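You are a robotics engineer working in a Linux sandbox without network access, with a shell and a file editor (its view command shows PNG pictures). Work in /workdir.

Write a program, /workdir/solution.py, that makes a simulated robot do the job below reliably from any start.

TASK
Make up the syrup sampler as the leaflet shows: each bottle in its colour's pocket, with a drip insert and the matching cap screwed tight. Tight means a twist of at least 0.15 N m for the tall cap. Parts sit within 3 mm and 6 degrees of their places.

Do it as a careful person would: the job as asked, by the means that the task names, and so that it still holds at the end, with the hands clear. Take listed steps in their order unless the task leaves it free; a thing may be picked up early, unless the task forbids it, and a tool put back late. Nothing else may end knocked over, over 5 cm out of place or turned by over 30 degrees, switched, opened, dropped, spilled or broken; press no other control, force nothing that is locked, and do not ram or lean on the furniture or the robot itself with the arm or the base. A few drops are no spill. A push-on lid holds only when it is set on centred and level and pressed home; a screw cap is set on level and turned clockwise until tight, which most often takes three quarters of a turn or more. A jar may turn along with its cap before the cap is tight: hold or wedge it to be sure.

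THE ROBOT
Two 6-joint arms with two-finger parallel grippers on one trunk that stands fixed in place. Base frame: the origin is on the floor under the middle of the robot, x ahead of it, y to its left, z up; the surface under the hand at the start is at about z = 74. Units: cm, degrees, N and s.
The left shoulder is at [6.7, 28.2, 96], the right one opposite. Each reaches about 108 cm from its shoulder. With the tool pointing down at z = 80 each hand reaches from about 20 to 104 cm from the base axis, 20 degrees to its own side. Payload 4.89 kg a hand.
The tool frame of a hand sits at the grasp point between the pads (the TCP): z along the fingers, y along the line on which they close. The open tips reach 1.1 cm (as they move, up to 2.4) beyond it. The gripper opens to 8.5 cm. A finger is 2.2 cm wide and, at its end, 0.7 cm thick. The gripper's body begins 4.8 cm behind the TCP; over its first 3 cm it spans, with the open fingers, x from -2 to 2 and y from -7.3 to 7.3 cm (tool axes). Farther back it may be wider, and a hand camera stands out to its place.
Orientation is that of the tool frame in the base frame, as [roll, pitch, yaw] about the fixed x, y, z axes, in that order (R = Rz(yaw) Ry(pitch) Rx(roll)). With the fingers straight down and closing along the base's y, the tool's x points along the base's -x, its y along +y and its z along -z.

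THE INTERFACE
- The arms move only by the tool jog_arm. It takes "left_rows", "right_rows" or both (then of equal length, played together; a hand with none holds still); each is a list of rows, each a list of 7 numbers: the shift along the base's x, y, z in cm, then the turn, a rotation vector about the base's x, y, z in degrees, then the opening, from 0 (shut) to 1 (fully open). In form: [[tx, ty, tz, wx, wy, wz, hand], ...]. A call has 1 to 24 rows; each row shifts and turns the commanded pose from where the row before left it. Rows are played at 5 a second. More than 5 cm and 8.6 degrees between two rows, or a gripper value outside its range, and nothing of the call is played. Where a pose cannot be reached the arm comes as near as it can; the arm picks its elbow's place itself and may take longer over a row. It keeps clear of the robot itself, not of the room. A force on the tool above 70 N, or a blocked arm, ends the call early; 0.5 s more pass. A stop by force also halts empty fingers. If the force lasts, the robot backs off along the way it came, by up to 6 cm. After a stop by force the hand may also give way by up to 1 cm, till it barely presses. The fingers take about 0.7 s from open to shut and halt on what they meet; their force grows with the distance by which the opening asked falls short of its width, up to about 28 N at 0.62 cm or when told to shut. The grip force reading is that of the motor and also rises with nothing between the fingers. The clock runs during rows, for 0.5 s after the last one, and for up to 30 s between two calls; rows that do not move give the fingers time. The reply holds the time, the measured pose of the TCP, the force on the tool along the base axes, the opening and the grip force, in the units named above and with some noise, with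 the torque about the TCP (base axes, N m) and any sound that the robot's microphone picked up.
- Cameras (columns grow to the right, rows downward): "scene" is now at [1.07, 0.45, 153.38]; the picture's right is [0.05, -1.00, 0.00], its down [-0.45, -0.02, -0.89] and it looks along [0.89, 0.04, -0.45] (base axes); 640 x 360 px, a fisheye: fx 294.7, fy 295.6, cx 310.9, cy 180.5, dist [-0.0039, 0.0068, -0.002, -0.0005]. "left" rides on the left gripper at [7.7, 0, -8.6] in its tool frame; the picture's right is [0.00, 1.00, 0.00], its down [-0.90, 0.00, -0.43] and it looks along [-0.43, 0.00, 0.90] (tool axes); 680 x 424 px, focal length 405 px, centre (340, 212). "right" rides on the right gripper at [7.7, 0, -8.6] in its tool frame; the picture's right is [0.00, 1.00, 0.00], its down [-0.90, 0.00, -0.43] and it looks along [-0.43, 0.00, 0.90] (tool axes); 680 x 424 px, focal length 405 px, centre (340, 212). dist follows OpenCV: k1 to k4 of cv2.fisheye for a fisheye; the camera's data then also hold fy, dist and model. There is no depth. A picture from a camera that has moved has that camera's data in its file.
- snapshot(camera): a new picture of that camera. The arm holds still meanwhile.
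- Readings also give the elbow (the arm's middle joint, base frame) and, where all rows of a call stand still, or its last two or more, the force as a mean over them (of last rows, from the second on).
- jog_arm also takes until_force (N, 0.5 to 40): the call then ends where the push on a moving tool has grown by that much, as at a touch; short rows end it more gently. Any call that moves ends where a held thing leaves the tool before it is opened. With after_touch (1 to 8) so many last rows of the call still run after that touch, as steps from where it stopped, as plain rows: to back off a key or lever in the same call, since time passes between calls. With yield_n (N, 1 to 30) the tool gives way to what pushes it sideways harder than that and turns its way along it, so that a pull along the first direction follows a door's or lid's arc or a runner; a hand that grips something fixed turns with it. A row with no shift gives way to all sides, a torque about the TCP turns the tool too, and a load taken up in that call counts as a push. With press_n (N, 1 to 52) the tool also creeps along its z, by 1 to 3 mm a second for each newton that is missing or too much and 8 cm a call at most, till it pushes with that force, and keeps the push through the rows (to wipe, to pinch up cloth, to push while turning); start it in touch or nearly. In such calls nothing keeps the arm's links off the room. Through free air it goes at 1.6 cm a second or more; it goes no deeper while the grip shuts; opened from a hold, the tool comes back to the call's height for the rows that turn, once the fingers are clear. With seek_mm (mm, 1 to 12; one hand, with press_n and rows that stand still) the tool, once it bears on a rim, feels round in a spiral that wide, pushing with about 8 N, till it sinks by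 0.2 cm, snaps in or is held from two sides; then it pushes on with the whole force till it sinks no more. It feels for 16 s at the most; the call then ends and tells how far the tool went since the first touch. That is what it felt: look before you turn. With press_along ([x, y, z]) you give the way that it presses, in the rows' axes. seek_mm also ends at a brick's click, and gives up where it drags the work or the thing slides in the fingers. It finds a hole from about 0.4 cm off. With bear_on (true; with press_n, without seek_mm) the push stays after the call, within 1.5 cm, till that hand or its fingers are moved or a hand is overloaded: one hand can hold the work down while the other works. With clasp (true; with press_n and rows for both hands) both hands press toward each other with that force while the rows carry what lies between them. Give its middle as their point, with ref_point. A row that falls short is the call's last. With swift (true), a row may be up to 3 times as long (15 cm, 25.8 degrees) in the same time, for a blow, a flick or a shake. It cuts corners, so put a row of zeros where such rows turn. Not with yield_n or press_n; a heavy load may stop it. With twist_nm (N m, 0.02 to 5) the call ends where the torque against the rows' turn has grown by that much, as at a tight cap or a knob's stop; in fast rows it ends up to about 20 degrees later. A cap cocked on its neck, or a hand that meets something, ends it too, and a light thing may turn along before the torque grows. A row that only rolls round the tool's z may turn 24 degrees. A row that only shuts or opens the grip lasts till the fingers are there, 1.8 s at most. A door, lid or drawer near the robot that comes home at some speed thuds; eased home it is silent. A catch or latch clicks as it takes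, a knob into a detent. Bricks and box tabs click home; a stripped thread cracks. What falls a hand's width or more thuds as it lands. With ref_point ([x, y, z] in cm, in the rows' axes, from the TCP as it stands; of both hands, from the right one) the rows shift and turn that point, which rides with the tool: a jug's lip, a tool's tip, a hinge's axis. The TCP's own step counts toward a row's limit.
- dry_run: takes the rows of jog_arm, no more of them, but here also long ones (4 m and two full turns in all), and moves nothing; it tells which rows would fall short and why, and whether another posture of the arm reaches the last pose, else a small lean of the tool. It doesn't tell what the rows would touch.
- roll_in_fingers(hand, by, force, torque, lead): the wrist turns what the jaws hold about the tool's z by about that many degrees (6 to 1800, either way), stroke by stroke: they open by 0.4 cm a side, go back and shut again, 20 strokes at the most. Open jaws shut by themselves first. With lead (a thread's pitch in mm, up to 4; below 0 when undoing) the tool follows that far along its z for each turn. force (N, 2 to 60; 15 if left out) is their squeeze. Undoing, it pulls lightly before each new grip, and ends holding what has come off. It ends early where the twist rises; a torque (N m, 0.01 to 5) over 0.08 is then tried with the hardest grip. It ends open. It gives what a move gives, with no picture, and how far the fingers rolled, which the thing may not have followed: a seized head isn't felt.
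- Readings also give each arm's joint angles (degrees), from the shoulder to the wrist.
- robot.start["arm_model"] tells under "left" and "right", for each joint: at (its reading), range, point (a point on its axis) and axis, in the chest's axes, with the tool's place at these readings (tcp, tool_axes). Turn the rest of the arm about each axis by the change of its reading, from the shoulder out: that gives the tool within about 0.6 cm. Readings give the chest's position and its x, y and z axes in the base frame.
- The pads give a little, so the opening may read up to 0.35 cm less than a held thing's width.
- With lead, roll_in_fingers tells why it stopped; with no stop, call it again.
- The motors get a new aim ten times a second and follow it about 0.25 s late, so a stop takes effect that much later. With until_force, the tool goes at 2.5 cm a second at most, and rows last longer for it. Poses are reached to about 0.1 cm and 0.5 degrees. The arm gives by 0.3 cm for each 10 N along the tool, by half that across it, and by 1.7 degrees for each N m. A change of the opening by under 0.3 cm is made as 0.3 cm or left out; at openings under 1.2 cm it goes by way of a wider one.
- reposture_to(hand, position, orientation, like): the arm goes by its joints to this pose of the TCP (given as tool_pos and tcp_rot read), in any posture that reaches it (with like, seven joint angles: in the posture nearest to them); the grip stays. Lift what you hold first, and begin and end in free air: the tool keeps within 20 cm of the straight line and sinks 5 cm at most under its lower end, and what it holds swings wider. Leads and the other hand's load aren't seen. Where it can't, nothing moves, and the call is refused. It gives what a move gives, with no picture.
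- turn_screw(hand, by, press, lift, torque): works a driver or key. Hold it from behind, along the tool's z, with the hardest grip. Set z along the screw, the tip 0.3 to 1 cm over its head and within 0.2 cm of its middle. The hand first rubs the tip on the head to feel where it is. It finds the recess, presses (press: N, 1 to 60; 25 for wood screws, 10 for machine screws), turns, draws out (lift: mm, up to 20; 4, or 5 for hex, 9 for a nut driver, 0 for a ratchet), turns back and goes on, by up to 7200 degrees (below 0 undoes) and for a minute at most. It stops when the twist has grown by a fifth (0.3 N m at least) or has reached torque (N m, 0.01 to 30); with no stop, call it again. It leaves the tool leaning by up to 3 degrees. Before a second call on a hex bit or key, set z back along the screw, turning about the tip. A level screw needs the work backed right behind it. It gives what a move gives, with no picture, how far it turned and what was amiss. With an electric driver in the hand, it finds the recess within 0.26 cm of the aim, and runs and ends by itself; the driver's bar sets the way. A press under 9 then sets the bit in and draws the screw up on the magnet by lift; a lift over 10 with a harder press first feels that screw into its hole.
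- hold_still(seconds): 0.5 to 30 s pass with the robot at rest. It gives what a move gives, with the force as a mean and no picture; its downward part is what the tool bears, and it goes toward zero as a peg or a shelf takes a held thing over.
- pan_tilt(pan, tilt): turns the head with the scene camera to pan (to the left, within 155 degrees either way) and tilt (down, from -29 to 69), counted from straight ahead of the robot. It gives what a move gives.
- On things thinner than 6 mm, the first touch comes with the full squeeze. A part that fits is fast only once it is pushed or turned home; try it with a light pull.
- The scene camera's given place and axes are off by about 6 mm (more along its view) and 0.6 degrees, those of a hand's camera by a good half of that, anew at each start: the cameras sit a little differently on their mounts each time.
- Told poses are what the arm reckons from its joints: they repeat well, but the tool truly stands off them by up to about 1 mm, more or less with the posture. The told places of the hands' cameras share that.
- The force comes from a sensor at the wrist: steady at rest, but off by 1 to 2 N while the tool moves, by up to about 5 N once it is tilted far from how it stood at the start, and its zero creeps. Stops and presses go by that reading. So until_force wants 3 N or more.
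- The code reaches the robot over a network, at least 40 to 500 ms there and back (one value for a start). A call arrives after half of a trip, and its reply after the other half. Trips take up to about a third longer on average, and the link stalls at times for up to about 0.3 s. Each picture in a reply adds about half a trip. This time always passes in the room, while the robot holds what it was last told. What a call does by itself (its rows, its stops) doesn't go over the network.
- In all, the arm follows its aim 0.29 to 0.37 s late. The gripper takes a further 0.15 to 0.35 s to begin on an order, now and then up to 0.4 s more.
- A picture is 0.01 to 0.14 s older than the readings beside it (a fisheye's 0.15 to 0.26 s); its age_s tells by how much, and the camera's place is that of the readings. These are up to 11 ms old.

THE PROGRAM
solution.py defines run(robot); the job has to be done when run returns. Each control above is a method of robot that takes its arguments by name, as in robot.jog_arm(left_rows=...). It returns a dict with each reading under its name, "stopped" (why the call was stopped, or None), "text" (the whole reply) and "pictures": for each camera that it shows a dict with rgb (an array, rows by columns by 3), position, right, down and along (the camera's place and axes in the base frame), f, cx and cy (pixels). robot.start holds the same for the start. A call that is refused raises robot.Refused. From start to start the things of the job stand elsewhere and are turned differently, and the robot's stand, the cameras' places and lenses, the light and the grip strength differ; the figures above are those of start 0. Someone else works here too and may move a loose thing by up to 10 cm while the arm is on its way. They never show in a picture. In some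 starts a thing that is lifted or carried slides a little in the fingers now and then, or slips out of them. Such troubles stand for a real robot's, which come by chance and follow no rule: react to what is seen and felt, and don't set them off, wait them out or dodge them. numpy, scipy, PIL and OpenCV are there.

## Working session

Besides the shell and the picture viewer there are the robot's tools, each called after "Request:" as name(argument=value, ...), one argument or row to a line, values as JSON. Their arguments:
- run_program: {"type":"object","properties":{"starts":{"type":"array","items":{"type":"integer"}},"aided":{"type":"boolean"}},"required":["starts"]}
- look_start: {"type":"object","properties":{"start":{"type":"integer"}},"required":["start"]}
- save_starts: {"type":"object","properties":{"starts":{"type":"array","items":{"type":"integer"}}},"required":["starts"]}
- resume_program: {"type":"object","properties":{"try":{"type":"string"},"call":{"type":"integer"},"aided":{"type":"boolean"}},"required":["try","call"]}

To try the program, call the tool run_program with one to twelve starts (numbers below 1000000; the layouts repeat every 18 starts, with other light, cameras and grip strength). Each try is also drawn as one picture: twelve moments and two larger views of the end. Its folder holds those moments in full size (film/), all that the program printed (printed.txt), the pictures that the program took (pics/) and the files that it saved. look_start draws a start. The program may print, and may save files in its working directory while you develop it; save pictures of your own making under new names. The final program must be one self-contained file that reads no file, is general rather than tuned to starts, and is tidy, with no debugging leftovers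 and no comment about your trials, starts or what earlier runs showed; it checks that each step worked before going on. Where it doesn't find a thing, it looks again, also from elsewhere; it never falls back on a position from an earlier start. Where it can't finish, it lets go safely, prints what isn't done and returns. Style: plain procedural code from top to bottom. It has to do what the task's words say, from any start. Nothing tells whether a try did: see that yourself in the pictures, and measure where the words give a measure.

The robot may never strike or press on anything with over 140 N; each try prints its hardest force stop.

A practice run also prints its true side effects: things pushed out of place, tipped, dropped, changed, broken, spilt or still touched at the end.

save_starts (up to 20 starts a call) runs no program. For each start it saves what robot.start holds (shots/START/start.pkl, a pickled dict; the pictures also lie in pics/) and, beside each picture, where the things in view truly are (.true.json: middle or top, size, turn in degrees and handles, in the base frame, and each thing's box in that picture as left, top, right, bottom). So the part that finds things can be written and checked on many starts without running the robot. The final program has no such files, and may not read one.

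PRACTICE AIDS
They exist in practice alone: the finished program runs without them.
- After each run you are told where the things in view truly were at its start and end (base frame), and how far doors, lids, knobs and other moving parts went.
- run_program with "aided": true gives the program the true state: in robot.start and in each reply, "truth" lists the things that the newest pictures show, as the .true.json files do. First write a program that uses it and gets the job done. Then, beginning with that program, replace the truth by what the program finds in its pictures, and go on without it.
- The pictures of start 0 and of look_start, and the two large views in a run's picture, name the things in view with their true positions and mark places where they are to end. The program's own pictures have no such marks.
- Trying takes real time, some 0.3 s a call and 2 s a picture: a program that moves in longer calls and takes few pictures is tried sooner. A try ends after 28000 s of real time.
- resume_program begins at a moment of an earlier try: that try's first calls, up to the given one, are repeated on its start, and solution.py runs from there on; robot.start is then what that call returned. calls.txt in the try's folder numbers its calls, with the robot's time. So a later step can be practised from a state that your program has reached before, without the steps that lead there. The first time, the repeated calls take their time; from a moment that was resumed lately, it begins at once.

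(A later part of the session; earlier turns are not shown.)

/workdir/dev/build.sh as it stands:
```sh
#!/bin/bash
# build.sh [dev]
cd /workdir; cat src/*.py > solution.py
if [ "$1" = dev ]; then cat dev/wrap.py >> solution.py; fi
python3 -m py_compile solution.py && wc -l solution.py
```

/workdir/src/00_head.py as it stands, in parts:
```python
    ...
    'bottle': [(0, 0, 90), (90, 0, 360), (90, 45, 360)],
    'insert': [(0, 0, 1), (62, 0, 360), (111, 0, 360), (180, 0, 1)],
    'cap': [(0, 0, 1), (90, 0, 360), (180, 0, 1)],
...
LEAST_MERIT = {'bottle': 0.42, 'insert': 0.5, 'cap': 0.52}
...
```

```bash
cd /workdir && wc -l src/*; cat runs/011_start30/log.txt | cut -c1-220 | head -70; grep -n "\] \*" src/*.py | cut -c1-170
```

```text
  214 src/00_head.py
  174 src/10_vision.py
  194 src/20_find.py
  199 src/30_move.py
  184 src/40_look.py
  180 src/50_plan.py
  284 src/60_handle.py
  158 src/70_job.py
 1587 total
  13 p5     26.7  calibrate -> left mount [-0.2   0.5  -0.02] caddy/None [73.78 11.21 75.7 ] tilt 0 m0.00 [err [ 0.08  0.01 -0.  ] tilt 0] leaflet (array([104.93,   6.77,  74.  ]), array([ 1.,  0., -0.])) (0.6s)
  13 p5     26.7  read_pockets -> ['vanilla', 'cherry', 'mint', 'lavender', 'ginger'] (0.0s)
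  22 p9     51.4  survey_board -> [71.98 41.08 74.  ] rings 0
                        bottle/vanilla [78.06 42.03 79.1 ] tilt 0 m0.82 [err [0.06 0.03 0.  ] tilt 0 van]
                        bottle/lavender [61.47 49.37 79.1 ] tilt 0 m0.75 [err [0.07 0.07 0.  ] tilt 0 lav]
                        bottle/cherry [68.86 47.61 79.1 ] tilt 0 m0.72 [err [0.06 0.01 0.  ] tilt 0 che]
                        bottle/mint [79.35 33.5  79.1 ] tilt 0 m0.66 [err [0.05 0.   0.  ] tilt 0 min]
                        bottle/ginger [71.88 36.57 79.1 ] tilt 0 m0.64 [err [0.08 0.07 0.  ] tilt 0 gin] (10.5s)
  31 p13    84.2  calibrate -> right mount [ 0.   -0.12  0.32] caddy/None [73.68 11.16 75.7 ] tilt 0 m0.00 [err [-0.02 -0.04  0.  ] tilt 0] leaflet (array([104.83,   6.76,  74.  ]), array([ 1.,  0., -0.])) (0.5s)
  40 p17   110.0  survey_board -> [ 70.09 -24.24  74.  ] rings 5
                        cap/vanilla [ 73.62 -15.56  76.35] tilt 0 m0.86 [err [-0.08 -0.06  0.05] tilt 0]
                        insert/None [ 67.63 -35.24  76.  ] tilt 0 m0.84 [err [-0.07 -0.04  0.  ] tilt 0]
                        insert/None [ 60.29 -34.78  76.  ] tilt 0 m0.84 [err [-0.11  0.02  0.  ] tilt 0]
                        insert/None [ 62.12 -26.39  76.  ] tilt 180 m0.84 [err [-0.08  0.01  0.  ] tilt 0]
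                        insert/None [ 74.33 -28.62  76.  ] tilt 180 m0.83 [err [-0.07 -0.02  0.  ] tilt 0]
                        cap/lavender [ 85.66 -31.5   76.35] tilt 0 m0.81 [err [-0.04 -0.    0.05] tilt 0]
                        cap/cherry [ 64.62 -13.57  76.35] tilt 0 m0.80 [err [-0.08 -0.07  0.05] tilt 0]
                        insert/None [ 55.39 -27.42  76.  ] tilt 0 m0.78 [err [-0.01 -0.02  0.  ] tilt 0]
                        cap/mint [ 70.25 -28.92  76.35] tilt 0 m0.74 [err [-0.05 -0.02  0.05] tilt 0]
                        cap/ginger [ 85.21 -19.7   76.35] tilt 0 m0.70 [err [-0.09 -0.    0.05] tilt 0]
                        bottle/vanilla [78.06 42.03 79.1 ] tilt 0 m0.82 [err [0.06 0.03 0.  ] tilt 0 van]
                        bottle/lavender [61.47 49.37 79.1 ] tilt 0 m0.75 [err [0.07 0.07 0.  ] tilt 0 lav]
                        bottle/cherry [68.86 47.61 79.1 ] tilt 0 m0.72 [err [0.06 0.01 0.  ] tilt 0 che]
                        bottle/mint [79.35 33.5  79.1 ] tilt 0 m0.66 [err [0.05 0.   0.  ] tilt 0 min]
                        bottle/ginger [71.88 36.57 79.1 ] tilt 0 m0.64 [err [0.08 0.07 0.  ] tilt 0 gin] (9.0s)
  44 p19   131.2  check_caddy -> caddy/None [73.7  11.16 75.7 ] tilt 0 m0.00 [err [-0.   -0.04  0.  ] tilt 0] (0.2s)
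  44 p19   131.2  pick caddy right cost 0.2 slant 0 lean 0 roll 70 open 7.7
  49 p20   145.9    creep -> 0.09 F [-0.1  0.1  0.8] (0.0s)
  51 p20   150.7  pick -> p [-0.    0.    3.16] axis [ 0.  0. -1.] None o 6.39 [err [-0.11  0.15  2.53] tilt 0] (0.1s)
  51 p20   150.7  land [71.5 10.  74. ] tilt 0
  53 p21   154.2    check_held -> True p [-0.18  0.02  3.25] axis [ 0.  0. -1.] None o 6.39 [err [ 0.03 -0.07  0.05] tilt 0] sup 0.73 (0.0s)
  55 p21   159.4    creep -> 0.09 F [-0.3  0.  -1.3] (0.0s)
  62 p23   174.9  check_caddy -> caddy/None [71.38 10.12 75.7 ] tilt 0 m0.00 [err [-0.12 -0.08  0.  ] tilt 0] (0.2s)
  68 p25   193.7  Traceback (most recent call last):
  File "solution.py", line 1705, in run
    _run(_Robot(robot))
    ~~~~^^^^^^^^^^^^^^^
  File "solution.py", line 1577, in run
    advance()
    ~~~~~~~^^
  File "solution.py", line 1665, in _g
    r = f(*a, **k)
  File "solution.py", line 1561, in advance
    fit_next(missing()[0][0])
    ~~~~~~~~^^^^^^^^^^^^^^^^^
  File "solution.py", line 1501, in fit_next
    part = inspect(hand, rough)
  File "solution.py", line 1665, in _g
    r = f(*a, **k)
  File "solution.py", line 1159, in inspect
    refresh_parts(views, centre, 7)
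    ~~~~~~~~~~~~~^^^^^^^^^^^^^^^^^^
  File "solution.py", line 892, in refresh_parts
    found += [again] * (again['merit'] > LEAST_MERIT[old['kind']])
             ~~~~~~~~^~~~~~~~~~~~~~~~~~~~~~~~~~~~~~~~~~~~~~~~~~~~~
TypeError: can't multiply sequence by non-int of type 'numpy.bool'

src/10_vision.py:87:    facing = (shape['n1'] * rays).sum(1)
src/10_vision.py:89:                                   facing * (shape['n2'] * rays).sum(1) < 0))
src/10_vision.py:97:    normals = unit(run[:, ::-1] * [1, -1])
src/10_vision.py:100:    signs = shape['sign'][keep] * (shape['mark'][keep] | np.isinf(entry))
src/10_vision.py:109:    line = pixels[:, None] + steps[:, None] * normals[:, None]
src/10_vision.py:110:    along = normals[:, None, ::-1] * [1, -1]
src/10_vision.py:114:    expected = np.where(signs[:, None] == 0, 0.5, np.clip(signs[:, None] * (like[:, :-4] - like[:, 4:]), 0, 1))
src/10_vision.py:117:    rows, best = np.arange(len(at)), 1 + np.argmax(worth[:, 1:-1] * peak, 1)
src/10_vision.py:131:    spread = np.concatenate([scale * slack] * len(things) + [scale * [0.5, 0.5, 0.5, 0.7, 0.7, 0.7]] * calibrate)
src/20_find.py:106:            profile = sample(view['rgb'], project(view, placed(cap, side + heights[:, None, None] * UP))).sum(2).mean(1)
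src/20_find.py:154:        best.update(p=placed(best, [0, 0, 3.1]), R=best['R'] * [1, -1, -1])
src/20_find.py:165:    hues = hsv[hsv[:, 1] * hsv[:, 2] >= np.median(hsv[:, 1] * hsv[:, 2]), 0]
src/30_move.py:70:    joints = [wrist, wrist - 5 * link] + [wrist - 10 * link + SIDE[hand] * along * across for along in (0, 6, 13)]
src/30_move.py:100:        largest = np.degrees((frames[1:] * frames[:-1].inv()).magnitude().max())
src/30_move.py:145:    follow(hand, [S['aim'][hand]] * 2)
src/40_look.py:62:                caddy['R'] = caddy['R'] * [-1, -1, 1]
src/40_look.py:111:            found += [again] * (again['merit'] > LEAST_MERIT[old['kind']])
src/40_look.py:135:    S['fixed'] = sum(S['boards'].values(), []) + [S['leaflet']] * bool(S['leaflet'])
src/40_look.py:178:        part.update(p=placed(part, 3.1 * UP), R=part['R'] * [1, -1, -1])
src/50_plan.py:166:    rim = SHAPES['caddy']['at'][::4] * [1, 1, 0] + 0.4 * UP
src/60_handle.py:117:        axes = axes_along(UP, place['R'][:, 1] * np.sign(held['R'][1, 1]))
src/60_handle.py:151:    return S['seated']['bottle', pocket]['p'] + SEAT[kind] * UP
src/60_handle.py:175:            room = clearance(hand, *low, S['held'][hand]['width'] + 1.3, [thing for thing in scene() if distance(thing, low[0] * [1, 1, 0] + [0, 0, T
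src/60_handle.py:183:    for pose in [(p, first)] * int(clearance(hand, p, first, 5, scene(), S['held'][hand]) > 1) + [(p, R)]:
src/60_handle.py:185:        follow(hand, [pose] * 2)
src/60_handle.py:190:        view['free'] = view['free'] * uncovered(view, in_world(S['held'][hand], view['p'], view['R']))
src/60_handle.py:193:    return axes_along(UP, S['caddy']['R'][:, 1] * np.sign(S['caddy']['R'][:, 1] @ axes[:, 1])) if kind == 'bottle' else axes
src/60_handle.py:217:    follow(hand, [S['aim'][hand]] * 3)
src/60_handle.py:240:    S['held'][hand] = dict(held, p=held['p'] * UP, R=turn([0, 1, 0], 180))
src/60_handle.py:282:    S['seated'][kind, pocket] = dict(due, p=due['p'] + off * [1, 1, 0] * (kind == 'bottle'))
src/70_job.py:103:    hand, spot = S['turn'], S['aim'][S['turn']][0] * [1, 1, 0] + TABLE * UP
```

```bash
cd /workdir && cat > dev/ed.py <<'E'
import glob
def sub(n,a,b):
    f=glob.glob(f'/workdir/src/{n}_*.py')[0] if n.isdigit() else n
    s=open(f).read(); assert s.count(a)==1,(f,a,s.count(a)); open(f,'w').write(s.replace(a,b))
E
python3 - <<'E'
exec(open('/workdir/dev/ed.py').read())
sub('40',"""            found += [again] * (again['merit'] > LEAST_MERIT[old['kind']])
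""","""            if again['merit'] > LEAST_MERIT[old['kind']]:
                found.append(again)
""")
sub('00',"(111, 0, 360), (180, 0, 1)]","(111, 0, 360)]")
E
dev/build.sh dev
```

```text
1710 solution.py
```

Request:
run_program(
  starts=[30],
  aided=true,
)

```text
start 30: the program ran to its end; ended at 2518 s after 1098 calls; force stops 0; side effects: none; picture: runs/012_start30/film.png
truly, at the start (base frame, cm): sampler caddy middle [73.7, 11.2, 75.7], turned 139.0 degrees; square vanilla bottle middle [78.0, 42.0, 79.1], turned -174.0 degrees; drip insert middle [67.7, -35.2, 76.0], turned -103.0 degrees; square cherry bottle middle [68.8, 47.6, 79.1], turned -159.0 degrees; drip insert middle [62.2, -26.4, 76.0], turned -86.0 degrees; square mint bottle middle [79.3, 33.5, 79.1], turned -19.0 degrees; drip insert middle [55.4, -27.4, 76.0], turned -43.0 degrees; square lavender bottle middle [61.4, 49.3, 79.1], turned -30.0 degrees; drip insert middle [60.4, -34.8, 76.0], turned 157.0 degrees; square ginger bottle middle [71.8, 36.5, 79.1], turned -91.0 degrees; drip insert middle [74.4, -28.6, 76.0], turned -95.0 degrees; tall cap middle [73.7, -15.5, 76.3], turned -86.0 degrees; tall cap middle [64.7, -13.5, 76.3], turned -73.0 degrees; tall cap middle [70.3, -28.9, 76.3], turned -92.0 degrees; tall cap middle [85.7, -31.5, 76.3], turned 96.0 degrees; tall cap middle [85.3, -19.7, 76.3], turned 178.0 degrees
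truly, at the end (base frame, cm): sampler caddy middle [71.5, 9.9, 75.7], turned 127.0 degrees; square vanilla bottle middle [64.8, 18.9, 79.1], turned 124.0 degrees; square cherry bottle middle [68.2, 14.4, 79.1], turned -56.0 degrees; square mint bottle middle [71.5, 9.9, 79.1], turned 34.0 degrees; square lavender bottle middle [74.9, 5.5, 79.1], turned 34.0 degrees; square ginger bottle middle [78.3, 1.0, 79.1], turned -146.0 degrees; tall cap middle [64.8, 18.9, 83.7], turned 112.0 degrees; tall cap middle [68.2, 14.4, 83.7], turned 91.0 degrees; tall cap middle [71.5, 9.9, 83.7], turned 77.0 degrees; tall cap middle [74.9, 5.5, 83.7], turned -98.0 degrees; tall cap middle [78.3, 1.0, 83.7], turned -11.0 degrees
Setback: the bottle does not go in
Setback: the insert does not go in
Setback: the fingers didn't close on the insert
```

```bash
cd /workdir; wc -l runs/012_start30/log.txt; sed -n '25,140p' runs/012_start30/log.txt | cut -c1-200
```

```text
503 runs/012_start30/log.txt
                        bottle/ginger [71.86 36.57 79.1 ] tilt 0 m0.65 [err [0.06 0.07 0.  ] tilt 0 gin] (10.7s)
  44 p19   132.5  check_caddy -> caddy/None [73.68 11.15 75.7 ] tilt 0 m0.00 [err [-0.02 -0.05 -0.  ] tilt 0] (0.2s)
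  44 p19   132.5  pick caddy right cost 0.2 slant 0 lean 0 roll 71 open 7.7
  49 p20   147.2    creep -> 0.09 F [-0.3  0.2  0.2] (0.0s)
  51 p20   152.0  pick -> p [-0.    0.    3.16] axis [ 0.  0. -1.] None o 6.39 [err [ 0.08 -0.08  2.54] tilt 0] (0.1s)
  51 p20   152.0  land [71.5 10.  74. ] tilt 0
  53 p21   155.7    check_held -> True p [ 0.09 -0.    3.26] axis [-0. -0. -1.] None o 6.39 [err [-0.08 -0.05 -0.04] tilt 0] sup 0.73 (0.0s)
  55 p21   160.9    creep -> 0.10 F [-0.5  0.  -0.8] (0.0s)
  62 p23   176.4  check_caddy -> caddy/None [71.6   9.92 75.7 ] tilt 0 m0.00 [err [-0.1  -0.08  0.  ] tilt 0] (0.2s)
  68 p25   195.1  inspect -> bottle/ginger [71.97 36.55 79.1 ] tilt 0 m0.69 [err [0.17 0.05 0.  ] tilt 0 gin] was [71.86 36.57 79.1 ]; loose 15 (1.5s)
  68 p25   195.1  pick bottle left cost 0.2 slant 0 lean 0 roll 9 open 4.9
  72 p26   206.5    creep -> 0.03 F [-0.8 -0.1  0.7] (0.0s)
  74 p26   211.3  pick -> p [-0.    0.    6.07] axis [ 0.  0. -1.] ginger o 3.6 [err [ 0.06 -0.05  2.49] tilt 0 gin] (0.1s)
  75 p27   211.3  check_held -> True p [-0.05  0.02  6.23] axis [-0.02 -0.01 -1.  ] ginger o 3.6 [err [ 0.21  0.04 -0.07] tilt 1 gin] sup 0.67 (0.0s)
  75 p27   211.3  set_in 4 ginger
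  81 p29   224.6    check_held -> True p [-0.05  0.07  6.19] axis [-0.02 -0.01 -1.  ] ginger o 3.6 [err [ 0.16 -0.06 -0.06] tilt 1 gin] sup 0.74 (0.0s)
  81 p29   224.6    hover -> roll 32 caddy/None [71.72 10.01 75.7 ] tilt 0 m0.00 [err [0.02 0.01 0.  ] tilt 0] (0.2s)
  84 p29   232.6    . {'until_force': 4} [78.49, 1.3, 83.3] roll -32.0 F [-0.5, -0.7, -1.7] T [0.09, -0.09, 0.0] o 3.6 ["stopped in row 4 (left hand): the force on the tool changed by as much as was a
  85 p29   235.7    creep -> 2.47 F [-0.6 -0.2 -1.5] (0.0s)
  93 p31   252.2    check_held -> True p [-0.05  0.07  6.18] axis [-0.02 -0.01 -1.  ] ginger o 3.6 [err [ 0.14 -0.03 -0.09] tilt 1 gin] sup 0.74 (0.0s)
  93 p31   252.2    hover -> roll 32 caddy/None [71.64  9.98 75.7 ] tilt 0 m0.00 [err [ 0.04 -0.02  0.  ] tilt 0] (0.2s)
  96 p31   260.1    . {'until_force': 4} [78.42, 1.26, 83.36] roll -31.9 F [-0.1, -0.7, 1.0] T [0.13, -0.22, -0.03] o 3.6 ["stopped in row 4 (left hand): the force on the tool changed by as much as wa
  97 p31   263.3    creep -> 2.54 F [0.3 0.2 1.2] (0.0s)
 105 p33   279.9    check_held -> True p [-0.05  0.07  6.18] axis [-0.01 -0.01 -1.  ] ginger o 3.6 [err [ 0.15 -0.05 -0.09] tilt 1 gin] sup 0.74 (0.0s)
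 105 p33   279.9    hover -> roll 32 caddy/None [71.64  9.97 75.7 ] tilt 0 m0.00 [err [ 0.04 -0.03  0.  ] tilt 0] (0.2s)
 108 p33   287.8    . {'until_force': 4} [78.46, 1.1, 83.28] roll -32.4 F [-1.6, -1.4, -1.5] T [0.22, -0.18, -0.01] o 3.6 ["stopped in row 4 (left hand): the force on the tool changed by as much as wa
 109 p33   290.9    creep -> 2.51 F [-1.2 -1.1 -1.4] (0.0s)
 117 p35   307.3    check_held -> True p [-0.05  0.07  6.19] axis [-0.01 -0.01 -1.  ] ginger o 3.6 [err [ 0.15 -0.06 -0.12] tilt 1 gin] sup 0.73 (0.0s)
 117 p35   307.3    hover -> roll 32 caddy/None [71.59  9.91 75.7 ] tilt 0 m0.00 [err [0.09 0.01 0.  ] tilt 0] (0.2s)
 120 p35   315.3    . {'until_force': 4} [78.3, 1.26, 83.45] roll -32.2 F [-0.2, -2.1, 0.8] T [0.11, -0.26, -0.02] o 3.6 ["stopped in row 4 (left hand): the force on the tool changed by as much as was
 121 p35   318.5    creep -> 2.62 F [ 0.1 -2.6 -0.7] (0.0s)
 129 p37   335.2    check_held -> True p [-0.06  0.07  6.18] axis [-0.01 -0.01 -1.  ] ginger o 3.6 [err [ 0.15 -0.05 -0.03] tilt 1 gin] sup 0.74 (0.0s)
 129 p37   335.2    hover -> roll 32 caddy/None [71.53  9.92 75.7 ] tilt 0 m0.00 [err [0.03 0.02 0.  ] tilt 0] (0.2s)
 131 p37   337.2    . {'until_force': 4} [78.23, 1.45, 83.56] roll -32.3 F [-1.0, -0.5, 0.5] T [0.09, -0.17, 0.01] o 3.6 ["stopped in row 24 (left hand): the force on the tool changed by as much as wa
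 132 p37   344.7    creep -> 2.70 F [-1.  -0.6  0.3] (0.0s)
 140 p39   361.1    check_held -> True p [-0.04  0.05  6.46] axis [-0.02 -0.01 -1.  ] ginger o 3.6 [err [ 0.16 -0.13 -0.08] tilt 1 gin] sup 0.75 (0.0s)
 140 p39   361.1    hover -> roll 32 caddy/None [71.55  9.91 75.7 ] tilt 0 m0.00 [err [0.05 0.01 0.  ] tilt 0] (0.2s)
 143 p39   369.2    . {'until_force': 4} [78.16, 1.16, 83.54] roll -32.3 F [-0.9, -0.6, -2.0] T [0.05, -0.14, -0.03] o 3.6 ["stopped in row 3 (left hand): the force on the tool changed by as much as w
 144 p39   372.3    creep -> 2.47 F [-1.  -0.3 -2.3] (0.0s)
 152 p41   388.6    check_held -> True p [-0.04  0.04  6.47] axis [-0.02 -0.   -1.  ] ginger o 3.6 [err [ 0.11 -0.07 -0.09] tilt 2 gin] sup 0.77 (0.0s)
 152 p41   388.6    hover -> roll 32 caddy/None [71.48  9.93 75.7 ] tilt 0 m0.00 [err [0.08 0.03 0.  ] tilt 0] (0.2s)
 155 p41   396.6    . {'until_force': 4} [78.47, 0.86, 83.72] roll -32.3 F [-0.8, -0.4, 1.1] T [0.06, -0.26, 0.0] o 3.6 ["stopped in row 3 (left hand): the force on the tool changed by as much as was 
 156 p41   399.7    creep -> 2.57 F [-0.7 -0.3  0.1] (0.0s)
 164 p43   416.1    check_held -> True p [-0.04  0.04  6.47] axis [-0.02 -0.   -1.  ] ginger o 3.6 [err [ 0.16 -0.1  -0.06] tilt 1 gin] sup 0.78 (0.0s)
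 164 p43   416.1    hover -> roll 32 caddy/None [71.46  9.91 75.7 ] tilt 0 m0.00 [err [0.06 0.01 0.  ] tilt 0] (0.2s)
 166 p43   418.3    . {'until_force': 4} [78.03, 1.58, 83.8] roll -32.6 F [-0.8, -0.4, 0.6] T [0.07, -0.11, 0.0] o 3.6 ["stopped in row 24 (left hand): the force on the tool changed by as much as was 
 167 p43   425.8    creep -> 2.65 F [-0.2 -0.6  0.3] (0.0s)
 168 p43   427.5    SETBACK the bottle does not go in @ set_in
 168 p43   427.5  recover 
 170 p44   429.5    check_held -> True p [-0.03  0.04  6.47] axis [-0.02 -0.01 -1.  ] ginger o 3.6 [err [ 0.13 -0.06 -0.09] tilt 1 gin] sup 0.73 (0.0s)
 170 p44   429.5    land [62.  0. 74.] tilt 0
 172 p45   433.9      check_held -> True p [-0.05  0.03  6.53] axis [-0.03 -0.01 -1.  ] ginger o 3.6 [err [ 0.22 -0.06 -0.13] tilt 2 gin] sup 0.69 (0.0s)
 174 p45   439.1      creep -> -0.04 F [-0.6 -0.6 -1.4] (0.0s)
 181 p47   456.4    check_caddy -> caddy/None [71.47  9.92 75.7 ] tilt 0 m0.00 [err [ 0.07  0.02 -0.  ] tilt 0] (0.2s)
 191 p52   478.7  inspect -> bottle/ginger [62.01 -0.01 78.3 ] tilt 0 m0.61 [err [ 0.11 -0.01  0.  ] tilt 0 gin] was [61.87  0.06 78.3 ]; loose 15 (0.5s)
 191 p52   478.7  pick bottle left cost 0.0 slant 0 lean 0 roll 4 open 4.9
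 195 p53   489.5    creep -> -0.01 F [-0.7 -0.2  0.3] (0.0s)
 197 p53   493.6  pick -> p [-0.    0.    6.07] axis [ 0.  0. -1.] ginger o 3.6 [err [ 0.1  -0.08  2.48] tilt 0 gin] (0.1s)
 198 p54   493.6  check_held -> True p [0.08 0.02 6.22] axis [-0.03 -0.   -1.  ] ginger o 3.6 [err [ 0.25 -0.1  -0.17] tilt 0 gin] sup 0.72 (0.0s)
 198 p54   493.6  set_in 4 ginger
 205 p56   508.8    check_held -> True p [0.09 0.03 6.17] axis [-0.03 -0.   -1.  ] ginger o 3.6 [err [ 0.15 -0.12 -0.14] tilt 2 gin] sup 0.74 (0.0s)
 205 p56   508.8    hover -> roll 32 caddy/None [71.48  9.89 75.7 ] tilt 0 m0.00 [err [ 0.08 -0.01 -0.  ] tilt 0] (0.2s)
 208 p56   516.7    . {'until_force': 4} [78.22, 1.04, 80.92] roll -32.6 F [-1.1, -0.9, 0.3] T [0.15, -0.17, 0.0] o 3.6 ["stopped in row 17 (left hand): the force on the tool changed by as much as was
 209 p56   522.8    creep -> 0.07 F [-0.7 -0.7 -0.4] (0.0s)
 216 p58   537.8  confirm -> bottle/ginger [78.26  1.05 79.1 ] tilt 0 m0.00 [err [ 0.06  0.05 -0.  ] tilt 0 gin] (0.2s)
 221 p60   546.8  inspect -> bottle/cherry [68.95 47.64 79.1 ] tilt 0 m0.67 [err [0.15 0.04 0.  ] tilt 0 che] was [68.84 47.61 79.1 ]; loose 14 (1.1s)
 221 p60   546.8  pick bottle left cost 0.2 slant 0 lean 0 roll -4 open 4.9
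 225 p61   557.9    creep -> -0.04 F [-1.  -0.4  0.4] (0.0s)
 227 p61   562.1  pick -> p [-0.    0.    6.07] axis [ 0.  0. -1.] cherry o 3.6 [err [0.29 0.07 2.45] tilt 0 che] (0.1s)
 228 p62   562.1  check_held -> True p [0.23 0.04 6.11] axis [-0.01 -0.   -1.  ] cherry o 3.6 [err [ 0.12  0.03 -0.09] tilt 0 che] sup 0.72 (0.0s)
 228 p62   562.1  set_in 1 cherry
 234 p64   574.6    check_held -> True p [0.23 0.03 6.1 ] axis [-0.01 -0.   -1.  ] cherry o 3.6 [err [-0.07  0.14 -0.08] tilt 1 che] sup 0.73 (0.0s)
 234 p64   574.6    hover -> roll -141 caddy/None [71.45  9.91 75.7 ] tilt 0 m0.00 [err [ 0.05  0.01 -0.  ] tilt 0] (0.2s)
 236 p64   576.6    . {'until_force': 4} [68.11, 14.54, 83.4] roll 140.1 F [-1.0, -0.6, -1.1] T [0.09, -0.16, 0.01] o 3.6 ["stopped in row 24 (left hand): the force on the tool changed by as much as w
 237 p64   584.1    creep -> 2.60 F [-1.4 -1.1 -0.6] (0.0s)
 245 p66   600.5    check_held -> True p [0.23 0.02 6.1 ] axis [-0.01 -0.   -1.  ] cherry o 3.6 [err [-0.08  0.07 -0.03] tilt 1 che] sup 0.73 (0.0s)
 245 p66   600.5    hover -> roll -140 caddy/None [71.43  9.91 75.7 ] tilt 0 m0.00 [err [ 0.03  0.01 -0.  ] tilt 0] (0.2s)
 248 p66   608.5    . {'until_force': 4} [67.9, 14.59, 80.86] roll 140.5 F [-1.1, -0.3, 0.3] T [0.01, -0.14, -0.02] o 3.6 ["stopped in row 17 (left hand): the force on the tool changed by as much as w
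 249 p66   614.6    creep -> 0.08 F [-0.9 -0.6 -0.3] (0.0s)
 256 p68   626.7  confirm -> bottle/cherry [68.08 14.46 79.1 ] tilt 0 m0.00 [err [ 0.08  0.06 -0.  ] tilt 0 che] (0.2s)
 261 p70   635.1  inspect -> bottle/lavender [61.45 49.35 79.1 ] tilt 0 m0.80 [err [0.05 0.05 0.  ] tilt 0 lav] was [61.46 49.35 79.1 ]; loose 13 (0.6s)
 261 p70   635.1  pick bottle left cost 0.1 slant 0 lean 0 roll -39 open 4.9
 265 p71   644.9    creep -> -0.01 F [-0.7 -0.7  0.4] (0.0s)
 267 p71   649.8  pick -> p [-0.    0.    6.07] axis [ 0.  0. -1.] lavender o 3.6 [err [0.03 0.06 2.47] tilt 0 lav] (0.1s)
 268 p72   649.8  check_held -> True p [-0.04 -0.01  6.19] axis [-0.02  0.   -1.  ] lavender o 3.6 [err [ 0.09  0.19 -0.15] tilt 0 lav] sup 0.73 (0.0s)
 268 p72   649.8  set_in 3 lavender
 274 p74   662.9    check_held -> True p [-0.06 -0.01  6.25] axis [-0.02  0.   -1.  ] lavender o 3.6 [err [-0.1   0.14 -0.17] tilt 1 lav] sup 0.72 (0.0s)
 274 p74   662.9    hover -> roll -146 caddy/None [71.46  9.92 75.7 ] tilt 0 m0.00 [err [ 0.06  0.02 -0.  ] tilt 0] (0.2s)
 277 p74   671.0    . {'until_force': 4} [75.01, 5.41, 80.93] roll 145.5 F [-1.0, -0.5, 0.8] T [0.06, -0.13, 0.0] o 3.6 ["stopped in row 17 (left hand): the force on the tool changed by as much as was
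 278 p74   677.4    creep -> 0.01 F [-1.1 -0.6  0.3] (0.0s)
 285 p76   689.5  confirm -> bottle/lavender [74.95  5.52 79.1 ] tilt 0 m0.00 [err [ 0.05  0.02 -0.  ] tilt 0 lav] (0.2s)
 290 p78   697.6  inspect -> bottle/mint [79.38 33.44 79.1 ] tilt 0 m0.68 [err [ 0.08 -0.06  0.  ] tilt 0 min] was [79.39 33.48 79.1 ]; loose 12 (0.8s)
 290 p78   697.6  pick bottle left cost 0.2 slant 0 lean 0 roll -66 open 4.9
 294 p79   707.7    creep -> -0.06 F [-0.9 -0.6  0.4] (0.0s)
 296 p79   711.7  pick -> p [-0.    0.    6.07] axis [ 0.  0. -1.] mint o 3.6 [err [ 0.07 -0.13  2.5 ] tilt 0 min] (0.1s)
 297 p80   711.7  check_held -> True p [-0.11 -0.    6.19] axis [-0.02 -0.   -1.  ] mint o 3.6 [err [ 0.05  0.17 -0.12] tilt 0 min] sup 0.75 (0.0s)
 297 p80   711.7  set_in 2 mint
 303 p82   724.8    check_held -> True p [-0.15  0.01  6.31] axis [-0.03 -0.   -1.  ] mint o 3.6 [err [-0.09  0.17 -0.26] tilt 1 min] sup 0.73 (0.0s)
 303 p82   724.8    hover -> roll -144 caddy/None [71.46  9.91 75.7 ] tilt 0 m0.00 [err [ 0.06  0.01 -0.  ] tilt 0] (0.2s)
 306 p82   732.9    . {'until_force': 4} [71.61, 9.66, 83.23] roll 143.8 F [-0.7, -0.2, -1.1] T [0.08, -0.03, 0.0] o 3.6 ["stopped in row 4 (left hand): the force on the tool changed by as much as was
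 307 p82   736.0    creep -> 2.32 F [-0.5 -0.5 -1.3] (0.0s)
 315 p84   752.5    check_held -> True p [-0.16  0.02  6.33] axis [-0.03 -0.01 -1.  ] mint o 3.6 [err [-0.08  0.19 -0.33] tilt 2 min] sup 0.72 (0.0s)
 315 p84   752.5    hover -> roll -144 caddy/None [71.45  9.92 75.7 ] tilt 0 m0.00 [err [ 0.05  0.02 -0.  ] tilt 0] (0.2s)
 318 p84   760.4    . {'until_force': 4} [71.62, 9.65, 83.29] roll 144.0 F [-1.3, 0.2, -0.9] T [0.12, -0.11, -0.01] o 3.6 ["stopped in row 5 (left hand): the force on the tool changed by as much as wa
 319 p84   763.7    creep -> 2.29 F [-1.4  0.7 -1.2] (0.0s)
 327 p86   780.1    check_held -> True p [-0.15  0.02  6.33] axis [-0.03 -0.01 -1.  ] mint o 3.6 [err [-0.15  0.18 -0.3 ] tilt 2 min] sup 0.73 (0.0s)
 327 p86   780.1    hover -> roll -144 caddy/None [71.45  9.92 75.7 ] tilt 0 m0.00 [err [ 0.05  0.02 -0.  ] tilt 0] (0.2s)
 330 p86   792.6    creep -> -0.09 F [-0.6 -0.2 -1.3] (0.0s)
 337 p88   804.2  confirm -> bottle/mint [71.46 10.   79.1 ] tilt 0 m0.00 [err [ 0.06  0.1  -0.  ] tilt 0 min] (0.2s)
 342 p90   812.4  inspect -> bottle/vanilla [78.12 42.02 79.1 ] tilt 0 m0.72 [err [0.12 0.02 0.  ] tilt 0 van] was [78.09 42.09 79.1 ]; loose 11 (0.6s)
 342 p90   812.4  pick bottle left cost 0.0 slant 0 lean 0 roll 4 open 4.9
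 346 p91   823.2    creep -> -0.05 F [-1.1 -0.5 -0.2] (0.0s)
 348 p91   828.3  pick -> p [-0.    0.    6.07] axis [ 0.  0. -1.] vanilla o 3.6 [err [ 0.05 -0.03  2.41] tilt 0 van] (0.1s)
 349 p92   828.3  check_held -> True p [0.02 0.03 6.15] axis [-0.03 -0.01 -1.  ] vanilla o 3.6 [err [ 0.15  0.09 -0.17] tilt 0 van] sup 0.68 (0.0s)
 349 p92   828.3  set_in 0 vanilla
 355 p94   841.2    check_held -> True p [-0.01  0.05  6.2 ] axis [-0.03 -0.01 -1.  ] vanilla o 3.6 [err [ 0.15 -0.15 -0.17] tilt 1 van] sup 0.73 (0.0s)
```

```bash
cd /workdir && cat > dev/lg.sh <<'E'
#!/bin/bash
# lg.sh run from to [pattern]
awk -v a=$2 -v b=$3 '$1>=a && $1<=b' /workdir/runs/$1*/log.txt | grep -E "${4:-.}" | sed -E 's/\([0-9.]+s\)//; s/ +/ /g; s/\[ /[/g; s/ \]/]/g; s/\/None//; s/ m0.00//; s/ None//; s/\[.stopped in row ([0-9]+) \([a-z]+ hand\): (.{0,30}).*/ STOP\1 \2/; s/axis //; s/check_held -> /held /; s/until_force/uf/' | cut -c1-${W:-170}
E
chmod +x dev/lg.sh; dev/lg.sh 012_start30 370 760 'held|creep|hover|SETB|confirm|inspect|land' | grep -v "creep -> -\?0.0" | awk 'NR<=75'
```

```text
 373 p98 891.0 inspect -> insert [55.33 -27.41 76.] tilt 0 m0.92 [err [-0.07 -0.01 0.] tilt 0] was [55.33 -27.38 76.]; loose 10 
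 380 p100 904.8 held True p [-0. 0.01 3.69] [-0. 0. -1.] o 1.24 [err [-0.17 0.06 0.08] tilt 4] sup 0.76 
 386 p102 918.0 held True p [0.09 -0. 3.69] [-0.01 0. -1.] o 1.21 [err [-0.08 -0. 0.18] tilt 0] sup 0.69 
 386 p102 918.0 hover -> roll 104 bottle/vanilla [64.54 18.71 79.1] tilt 0 [err [-0.06 -0.09 -0.] tilt 0 van] 
 389 p102 926.4 creep -> 0.28 F [-1.4 -0.7 0.] 
 396 p104 940.8 confirm -> insert [64.54 18.73 83.7] tilt 0 [err [-0.06 -0.07 -0.] tilt 0] 
 400 p106 950.1 inspect -> insert [62.11 -26.4 76.] tilt 0 m0.93 [err [-0.09 0. 0.] tilt 0] was [62.1 -26.4 76.]; loose 9 
 407 p108 963.8 held True p [-0.22 0.01 3.76] [0.04 0. -1.] o 1.24 [err [0.08 0.02 -0.13] tilt 2] sup 0.59 
 413 p110 976.4 held True p [-0.34 0.01 3.82] [0.08 0. -1.] o 1.24 [err [0.01 -0.32 -0.22] tilt 3] sup 0.42 
 413 p110 976.4 hover -> roll 103 bottle/ginger [78.12 0.93 79.1] tilt 0 [err [-0.08 -0.07 -0.] tilt 0 gin] 
 416 p110 984.0 creep -> 0.86 F [-1.3 -0.4 -0.1] 
 424 p112 999.9 held True p [-0.38 0.01 3.86] [0.09 0. -1.] o 1.24 [err [0.07 -0.3 -0.24] tilt 5] sup 0.43 
 424 p112 999.9 hover -> roll 103 bottle/ginger [78.15 0.94 79.1] tilt 0 [err [-0.05 -0.06 -0.] tilt 0 gin] 
 427 p112 1007.6 creep -> 0.81 F [-0.9 -0.6 -0.3] 
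 435 p114 1023.5 held True p [-0.4 0.01 3.88] [0.09 0. -1.] o 1.24 [err [-0.05 -0.36 -0.26] tilt 6] sup 0.43 
 435 p114 1023.5 hover -> roll 103 bottle/ginger [78.14 0.91 79.1] tilt 0 [err [-0.06 -0.09 -0.] tilt 0 gin] 
 438 p114 1031.2 creep -> 0.78 F [-1.3 -0.7 0.] 
 446 p116 1047.1 held True p [-0.4 0. 3.9] [0.08 0. -1.] o 1.24 [err [0.02 -0.36 -0.25] tilt 5] sup 0.43 
 446 p116 1047.1 hover -> roll 103 bottle/ginger [78.18 0.92 79.1] tilt 0 [err [-0.02 -0.08 -0.] tilt 0 gin] 
 449 p116 1054.8 creep -> 0.76 F [-1. -0.7 -0.3] 
 457 p118 1070.8 held True p [-0.41 0. 3.92] [0.08 0. -1.] o 1.24 [err [-0.01 -0.35 -0.26] tilt 5] sup 0.43 
 457 p118 1070.8 hover -> roll 103 bottle/ginger [78.15 0.94 79.1] tilt 0 [err [-0.05 -0.06 0.] tilt 0 gin] 
 460 p118 1078.6 creep -> 0.75 F [-1.1 -1. 0.] 
 468 p120 1094.4 held True p [-0.41 0. 3.92] [0.07 0. -1.] o 1.24 [err [0.02 -0.39 -0.3] tilt 5] sup 0.43 
 468 p120 1094.4 hover -> roll 103 bottle/ginger [78.14 0.92 79.1] tilt 0 [err [-0.06 -0.08 0.] tilt 0 gin] 
 471 p120 1102.1 creep -> 0.74 F [-1.2 -0.5 0.1] 
 479 p122 1118.0 held True p [-0.41 -0. 3.93] [0.07 0. -1.] o 1.24 [err [-0.02 -0.4 -0.33] tilt 4] sup 0.43 
 479 p122 1118.0 hover -> roll 103 bottle/ginger [78.15 0.92 79.1] tilt 0 [err [-0.05 -0.08 0.] tilt 0 gin] 
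 482 p122 1125.7 creep -> 0.72 F [-1.1 -0.2 -0.1] 
 490 p124 1141.7 held True p [-0.42 -0. 3.94] [0.07 0. -1.] o 1.24 [err [-0.01 -0.38 -0.33] tilt 4] sup 0.43 
 490 p124 1141.7 hover -> roll 103 bottle/ginger [78.16 0.92 79.1] tilt 0 [err [-0.04 -0.08 0.] tilt 0 gin] 
 493 p124 1149.5 creep -> 0.74 F [-1.1 -0.7 -0.3] 
 494 p124 1151.2 SETBACK the insert does not go in @ set_in
 495 p125 1151.2 held True p [-0.42 -0. 3.94] [0.07 0. -1.] o 1.24 [err [-0.04 -0.38 -0.3] tilt 4] sup 0.43 
 495 p125 1151.2 land [60.73 -1.58 74.32] tilt 45
 497 p126 1157.8 held True p [-0.42 0. 3.94] [0.07 0. -1.] o 1.24 [err [0.31 0.19 0.03] tilt 41] sup 0.57 
 499 p126 1163.1 creep -> 0.15 F [-1. -0.3 2.6] 
 516 p133 1206.1 inspect -> insert [60.27 -34.78 76.] tilt 0 m0.92 [err [-0.13 0.02 0.] tilt 0] was [60.26 -34.79 76.]; loose 9 
 523 p135 1219.5 held True p [0.28 -0. 3.68] [-0.02 0. -1.] o 1.24 [err [-0.04 0.04 -0.05] tilt 0] sup 0.77 
 529 p137 1232.5 held True p [0.38 -0. 3.68] [-0.02 0. -1.] o 1.21 [err [0.01 -0.1 0.14] tilt 1] sup 0.75 
 529 p137 1232.5 hover -> roll -91 bottle/ginger [78.18 0.95 79.1] tilt 0 [err [-0.02 -0.05 0.] tilt 0 gin] 
 532 p137 1239.5 creep -> 1.20 F [-1.3 -0.3 -0.2] 
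 540 p139 1255.2 held True p [0.39 -0. 3.67] [-0.02 -0. -1.] o 1.21 [err [0.02 -0.17 0.19] tilt 1] sup 0.77 
 540 p139 1255.2 hover -> roll -91 bottle/ginger [78.19 0.96 79.1] tilt 0 [err [-0.01 -0.04 0.] tilt 0 gin] 
 543 p139 1263.5 creep -> 0.34 F [-0.7 -0.8 0.] 
 550 p141 1274.9 confirm -> insert [78.2 0.95 83.7] tilt 0 [err [-0. -0.05 0.] tilt 0] 
 554 p143 1283.2 inspect -> insert [67.6 -35.25 76.] tilt 0 m0.92 [err [-0.1 -0.05 0.] tilt 0] was [67.62 -35.24 76.]; loose 8 
 561 p145 1296.8 held True p [-0.01 -0. 3.65] [-0.03 0. -1.] o 1.24 [err [-0.17 -0.02 0.03] tilt 0] sup 0.86 
 567 p147 1310.1 held True p [0.04 -0. 3.61] [-0.04 0. -1.] o 1.24 [err [0.02 -0.1 0.] tilt 2] sup 0.64 
 567 p147 1310.1 hover -> roll -95 bottle/cherry [67.96 14.37 79.1] tilt 0 [err [-0.04 -0.03 0.] tilt 0 che] 
 570 p147 1317.3 creep -> 1.06 F [-0.8 -0.3 -0.1] 
 578 p149 1333.1 held True p [0.05 -0. 3.58] [-0.04 0. -1.] o 1.24 [err [0.04 -0.11 0.12] tilt 3] sup 0.64 
 578 p149 1333.1 hover -> roll -95 bottle/cherry [67.97 14.36 79.1] tilt 0 [err [-0.03 -0.04 0.] tilt 0 che] 
 581 p149 1341.4 creep -> 0.26 F [-1.1 -0.9 -0.1] 
 588 p151 1352.8 confirm -> insert [67.95 14.39 83.7] tilt 0 [err [-0.05 -0.01 0.] tilt 0] 
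 592 p153 1361.4 inspect -> insert [74.3 -28.65 76.] tilt 0 m0.93 [err [-0.1 -0.05 0.] tilt 0] was [74.34 -28.61 76.]; loose 7 
 599 p155 1375.2 held True p [0.14 0. 3.62] [-0.18 -0. -0.98] o 1.24 [err [-0.04 -0.08 0.03] tilt 0] sup 0.46 
 605 p157 1387.8 held True p [0.21 0.01 3.67] [-0.14 0. -0.99] o 1.24 [err [-0.06 -0.14 0.05] tilt 10] sup 0.52 
 605 p157 1387.8 hover -> roll -102 bottle/mint [71.36 9.87 79.1] tilt 0 [err [-0.04 -0.13 0.] tilt 0 min] 
 608 p157 1395.3 creep -> 0.97 F [-1.2 -0.5 0.] 
 616 p159 1411.3 held True p [0.19 -0.01 3.68] [-0.12 0. -0.99] o 1.24 [err [0.03 -0.09 -0.03] tilt 8] sup 0.62 
 616 p159 1411.3 hover -> roll -101 bottle/mint [71.36 9.89 79.1] tilt 0 [err [-0.04 -0.11 0.] tilt 0 min] 
 619 p159 1418.7 creep -> 0.95 F [-1. -0.2 -0.1] 
 627 p161 1434.5 held True p [0.09 -0.01 3.68] [-0.06 0. -1.] o 1.24 [err [0.02 -0.02 0.06] tilt 7] sup 0.65 
 627 p161 1434.5 hover -> roll -101 bottle/mint [71.36 9.91 79.1] tilt 0 [err [-0.04 -0.09 0.] tilt 0 min] 
 630 p161 1441.8 creep -> 1.00 F [-1.1 0. 0.] 
 638 p163 1457.8 held True p [0.09 -0.01 3.65] [-0.05 0. -1.] o 1.21 [err [0.04 -0.08 0.06] tilt 4] sup 0.65 
 638 p163 1457.8 hover -> roll -100 bottle/mint [71.35 9.9 79.1] tilt 0 [err [-0.05 -0.1 0.] tilt 0 min] 
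 641 p163 1466.5 creep -> 0.21 F [-0.8 0.1 0.1] 
 648 p165 1478.2 confirm -> insert [71.36 9.93 83.7] tilt 0 [err [-0.04 0.03 0.] tilt 0] 
 652 p167 1486.2 inspect -> insert [58.56 -2.97 74.91] tilt 112 m0.90 [err [-0.04 -0.07 0.01] tilt 112] was [58.51 -2.95 74.92]; loose 6 
 659 p169 1499.4 held True p [-1.49 -0.01 1.47] [0.93 -0. 0.36] o 1.96 [err [-0.12 -0.1 0.09] tilt 111] sup 0.56 
 659 p169 1499.4 land [60.92 -2.53 74.48] tilt 62
 661 p170 1504.1 held True p [-1.44 -0.01 1.43] [0.94 -0. 0.34] o 1.96 [err [-0.03 -0.03 0.19] tilt 61] sup 0.64 
 664 p170 1510.5 creep -> 0.27 F [-1.5 -1.5 0.1] 
```

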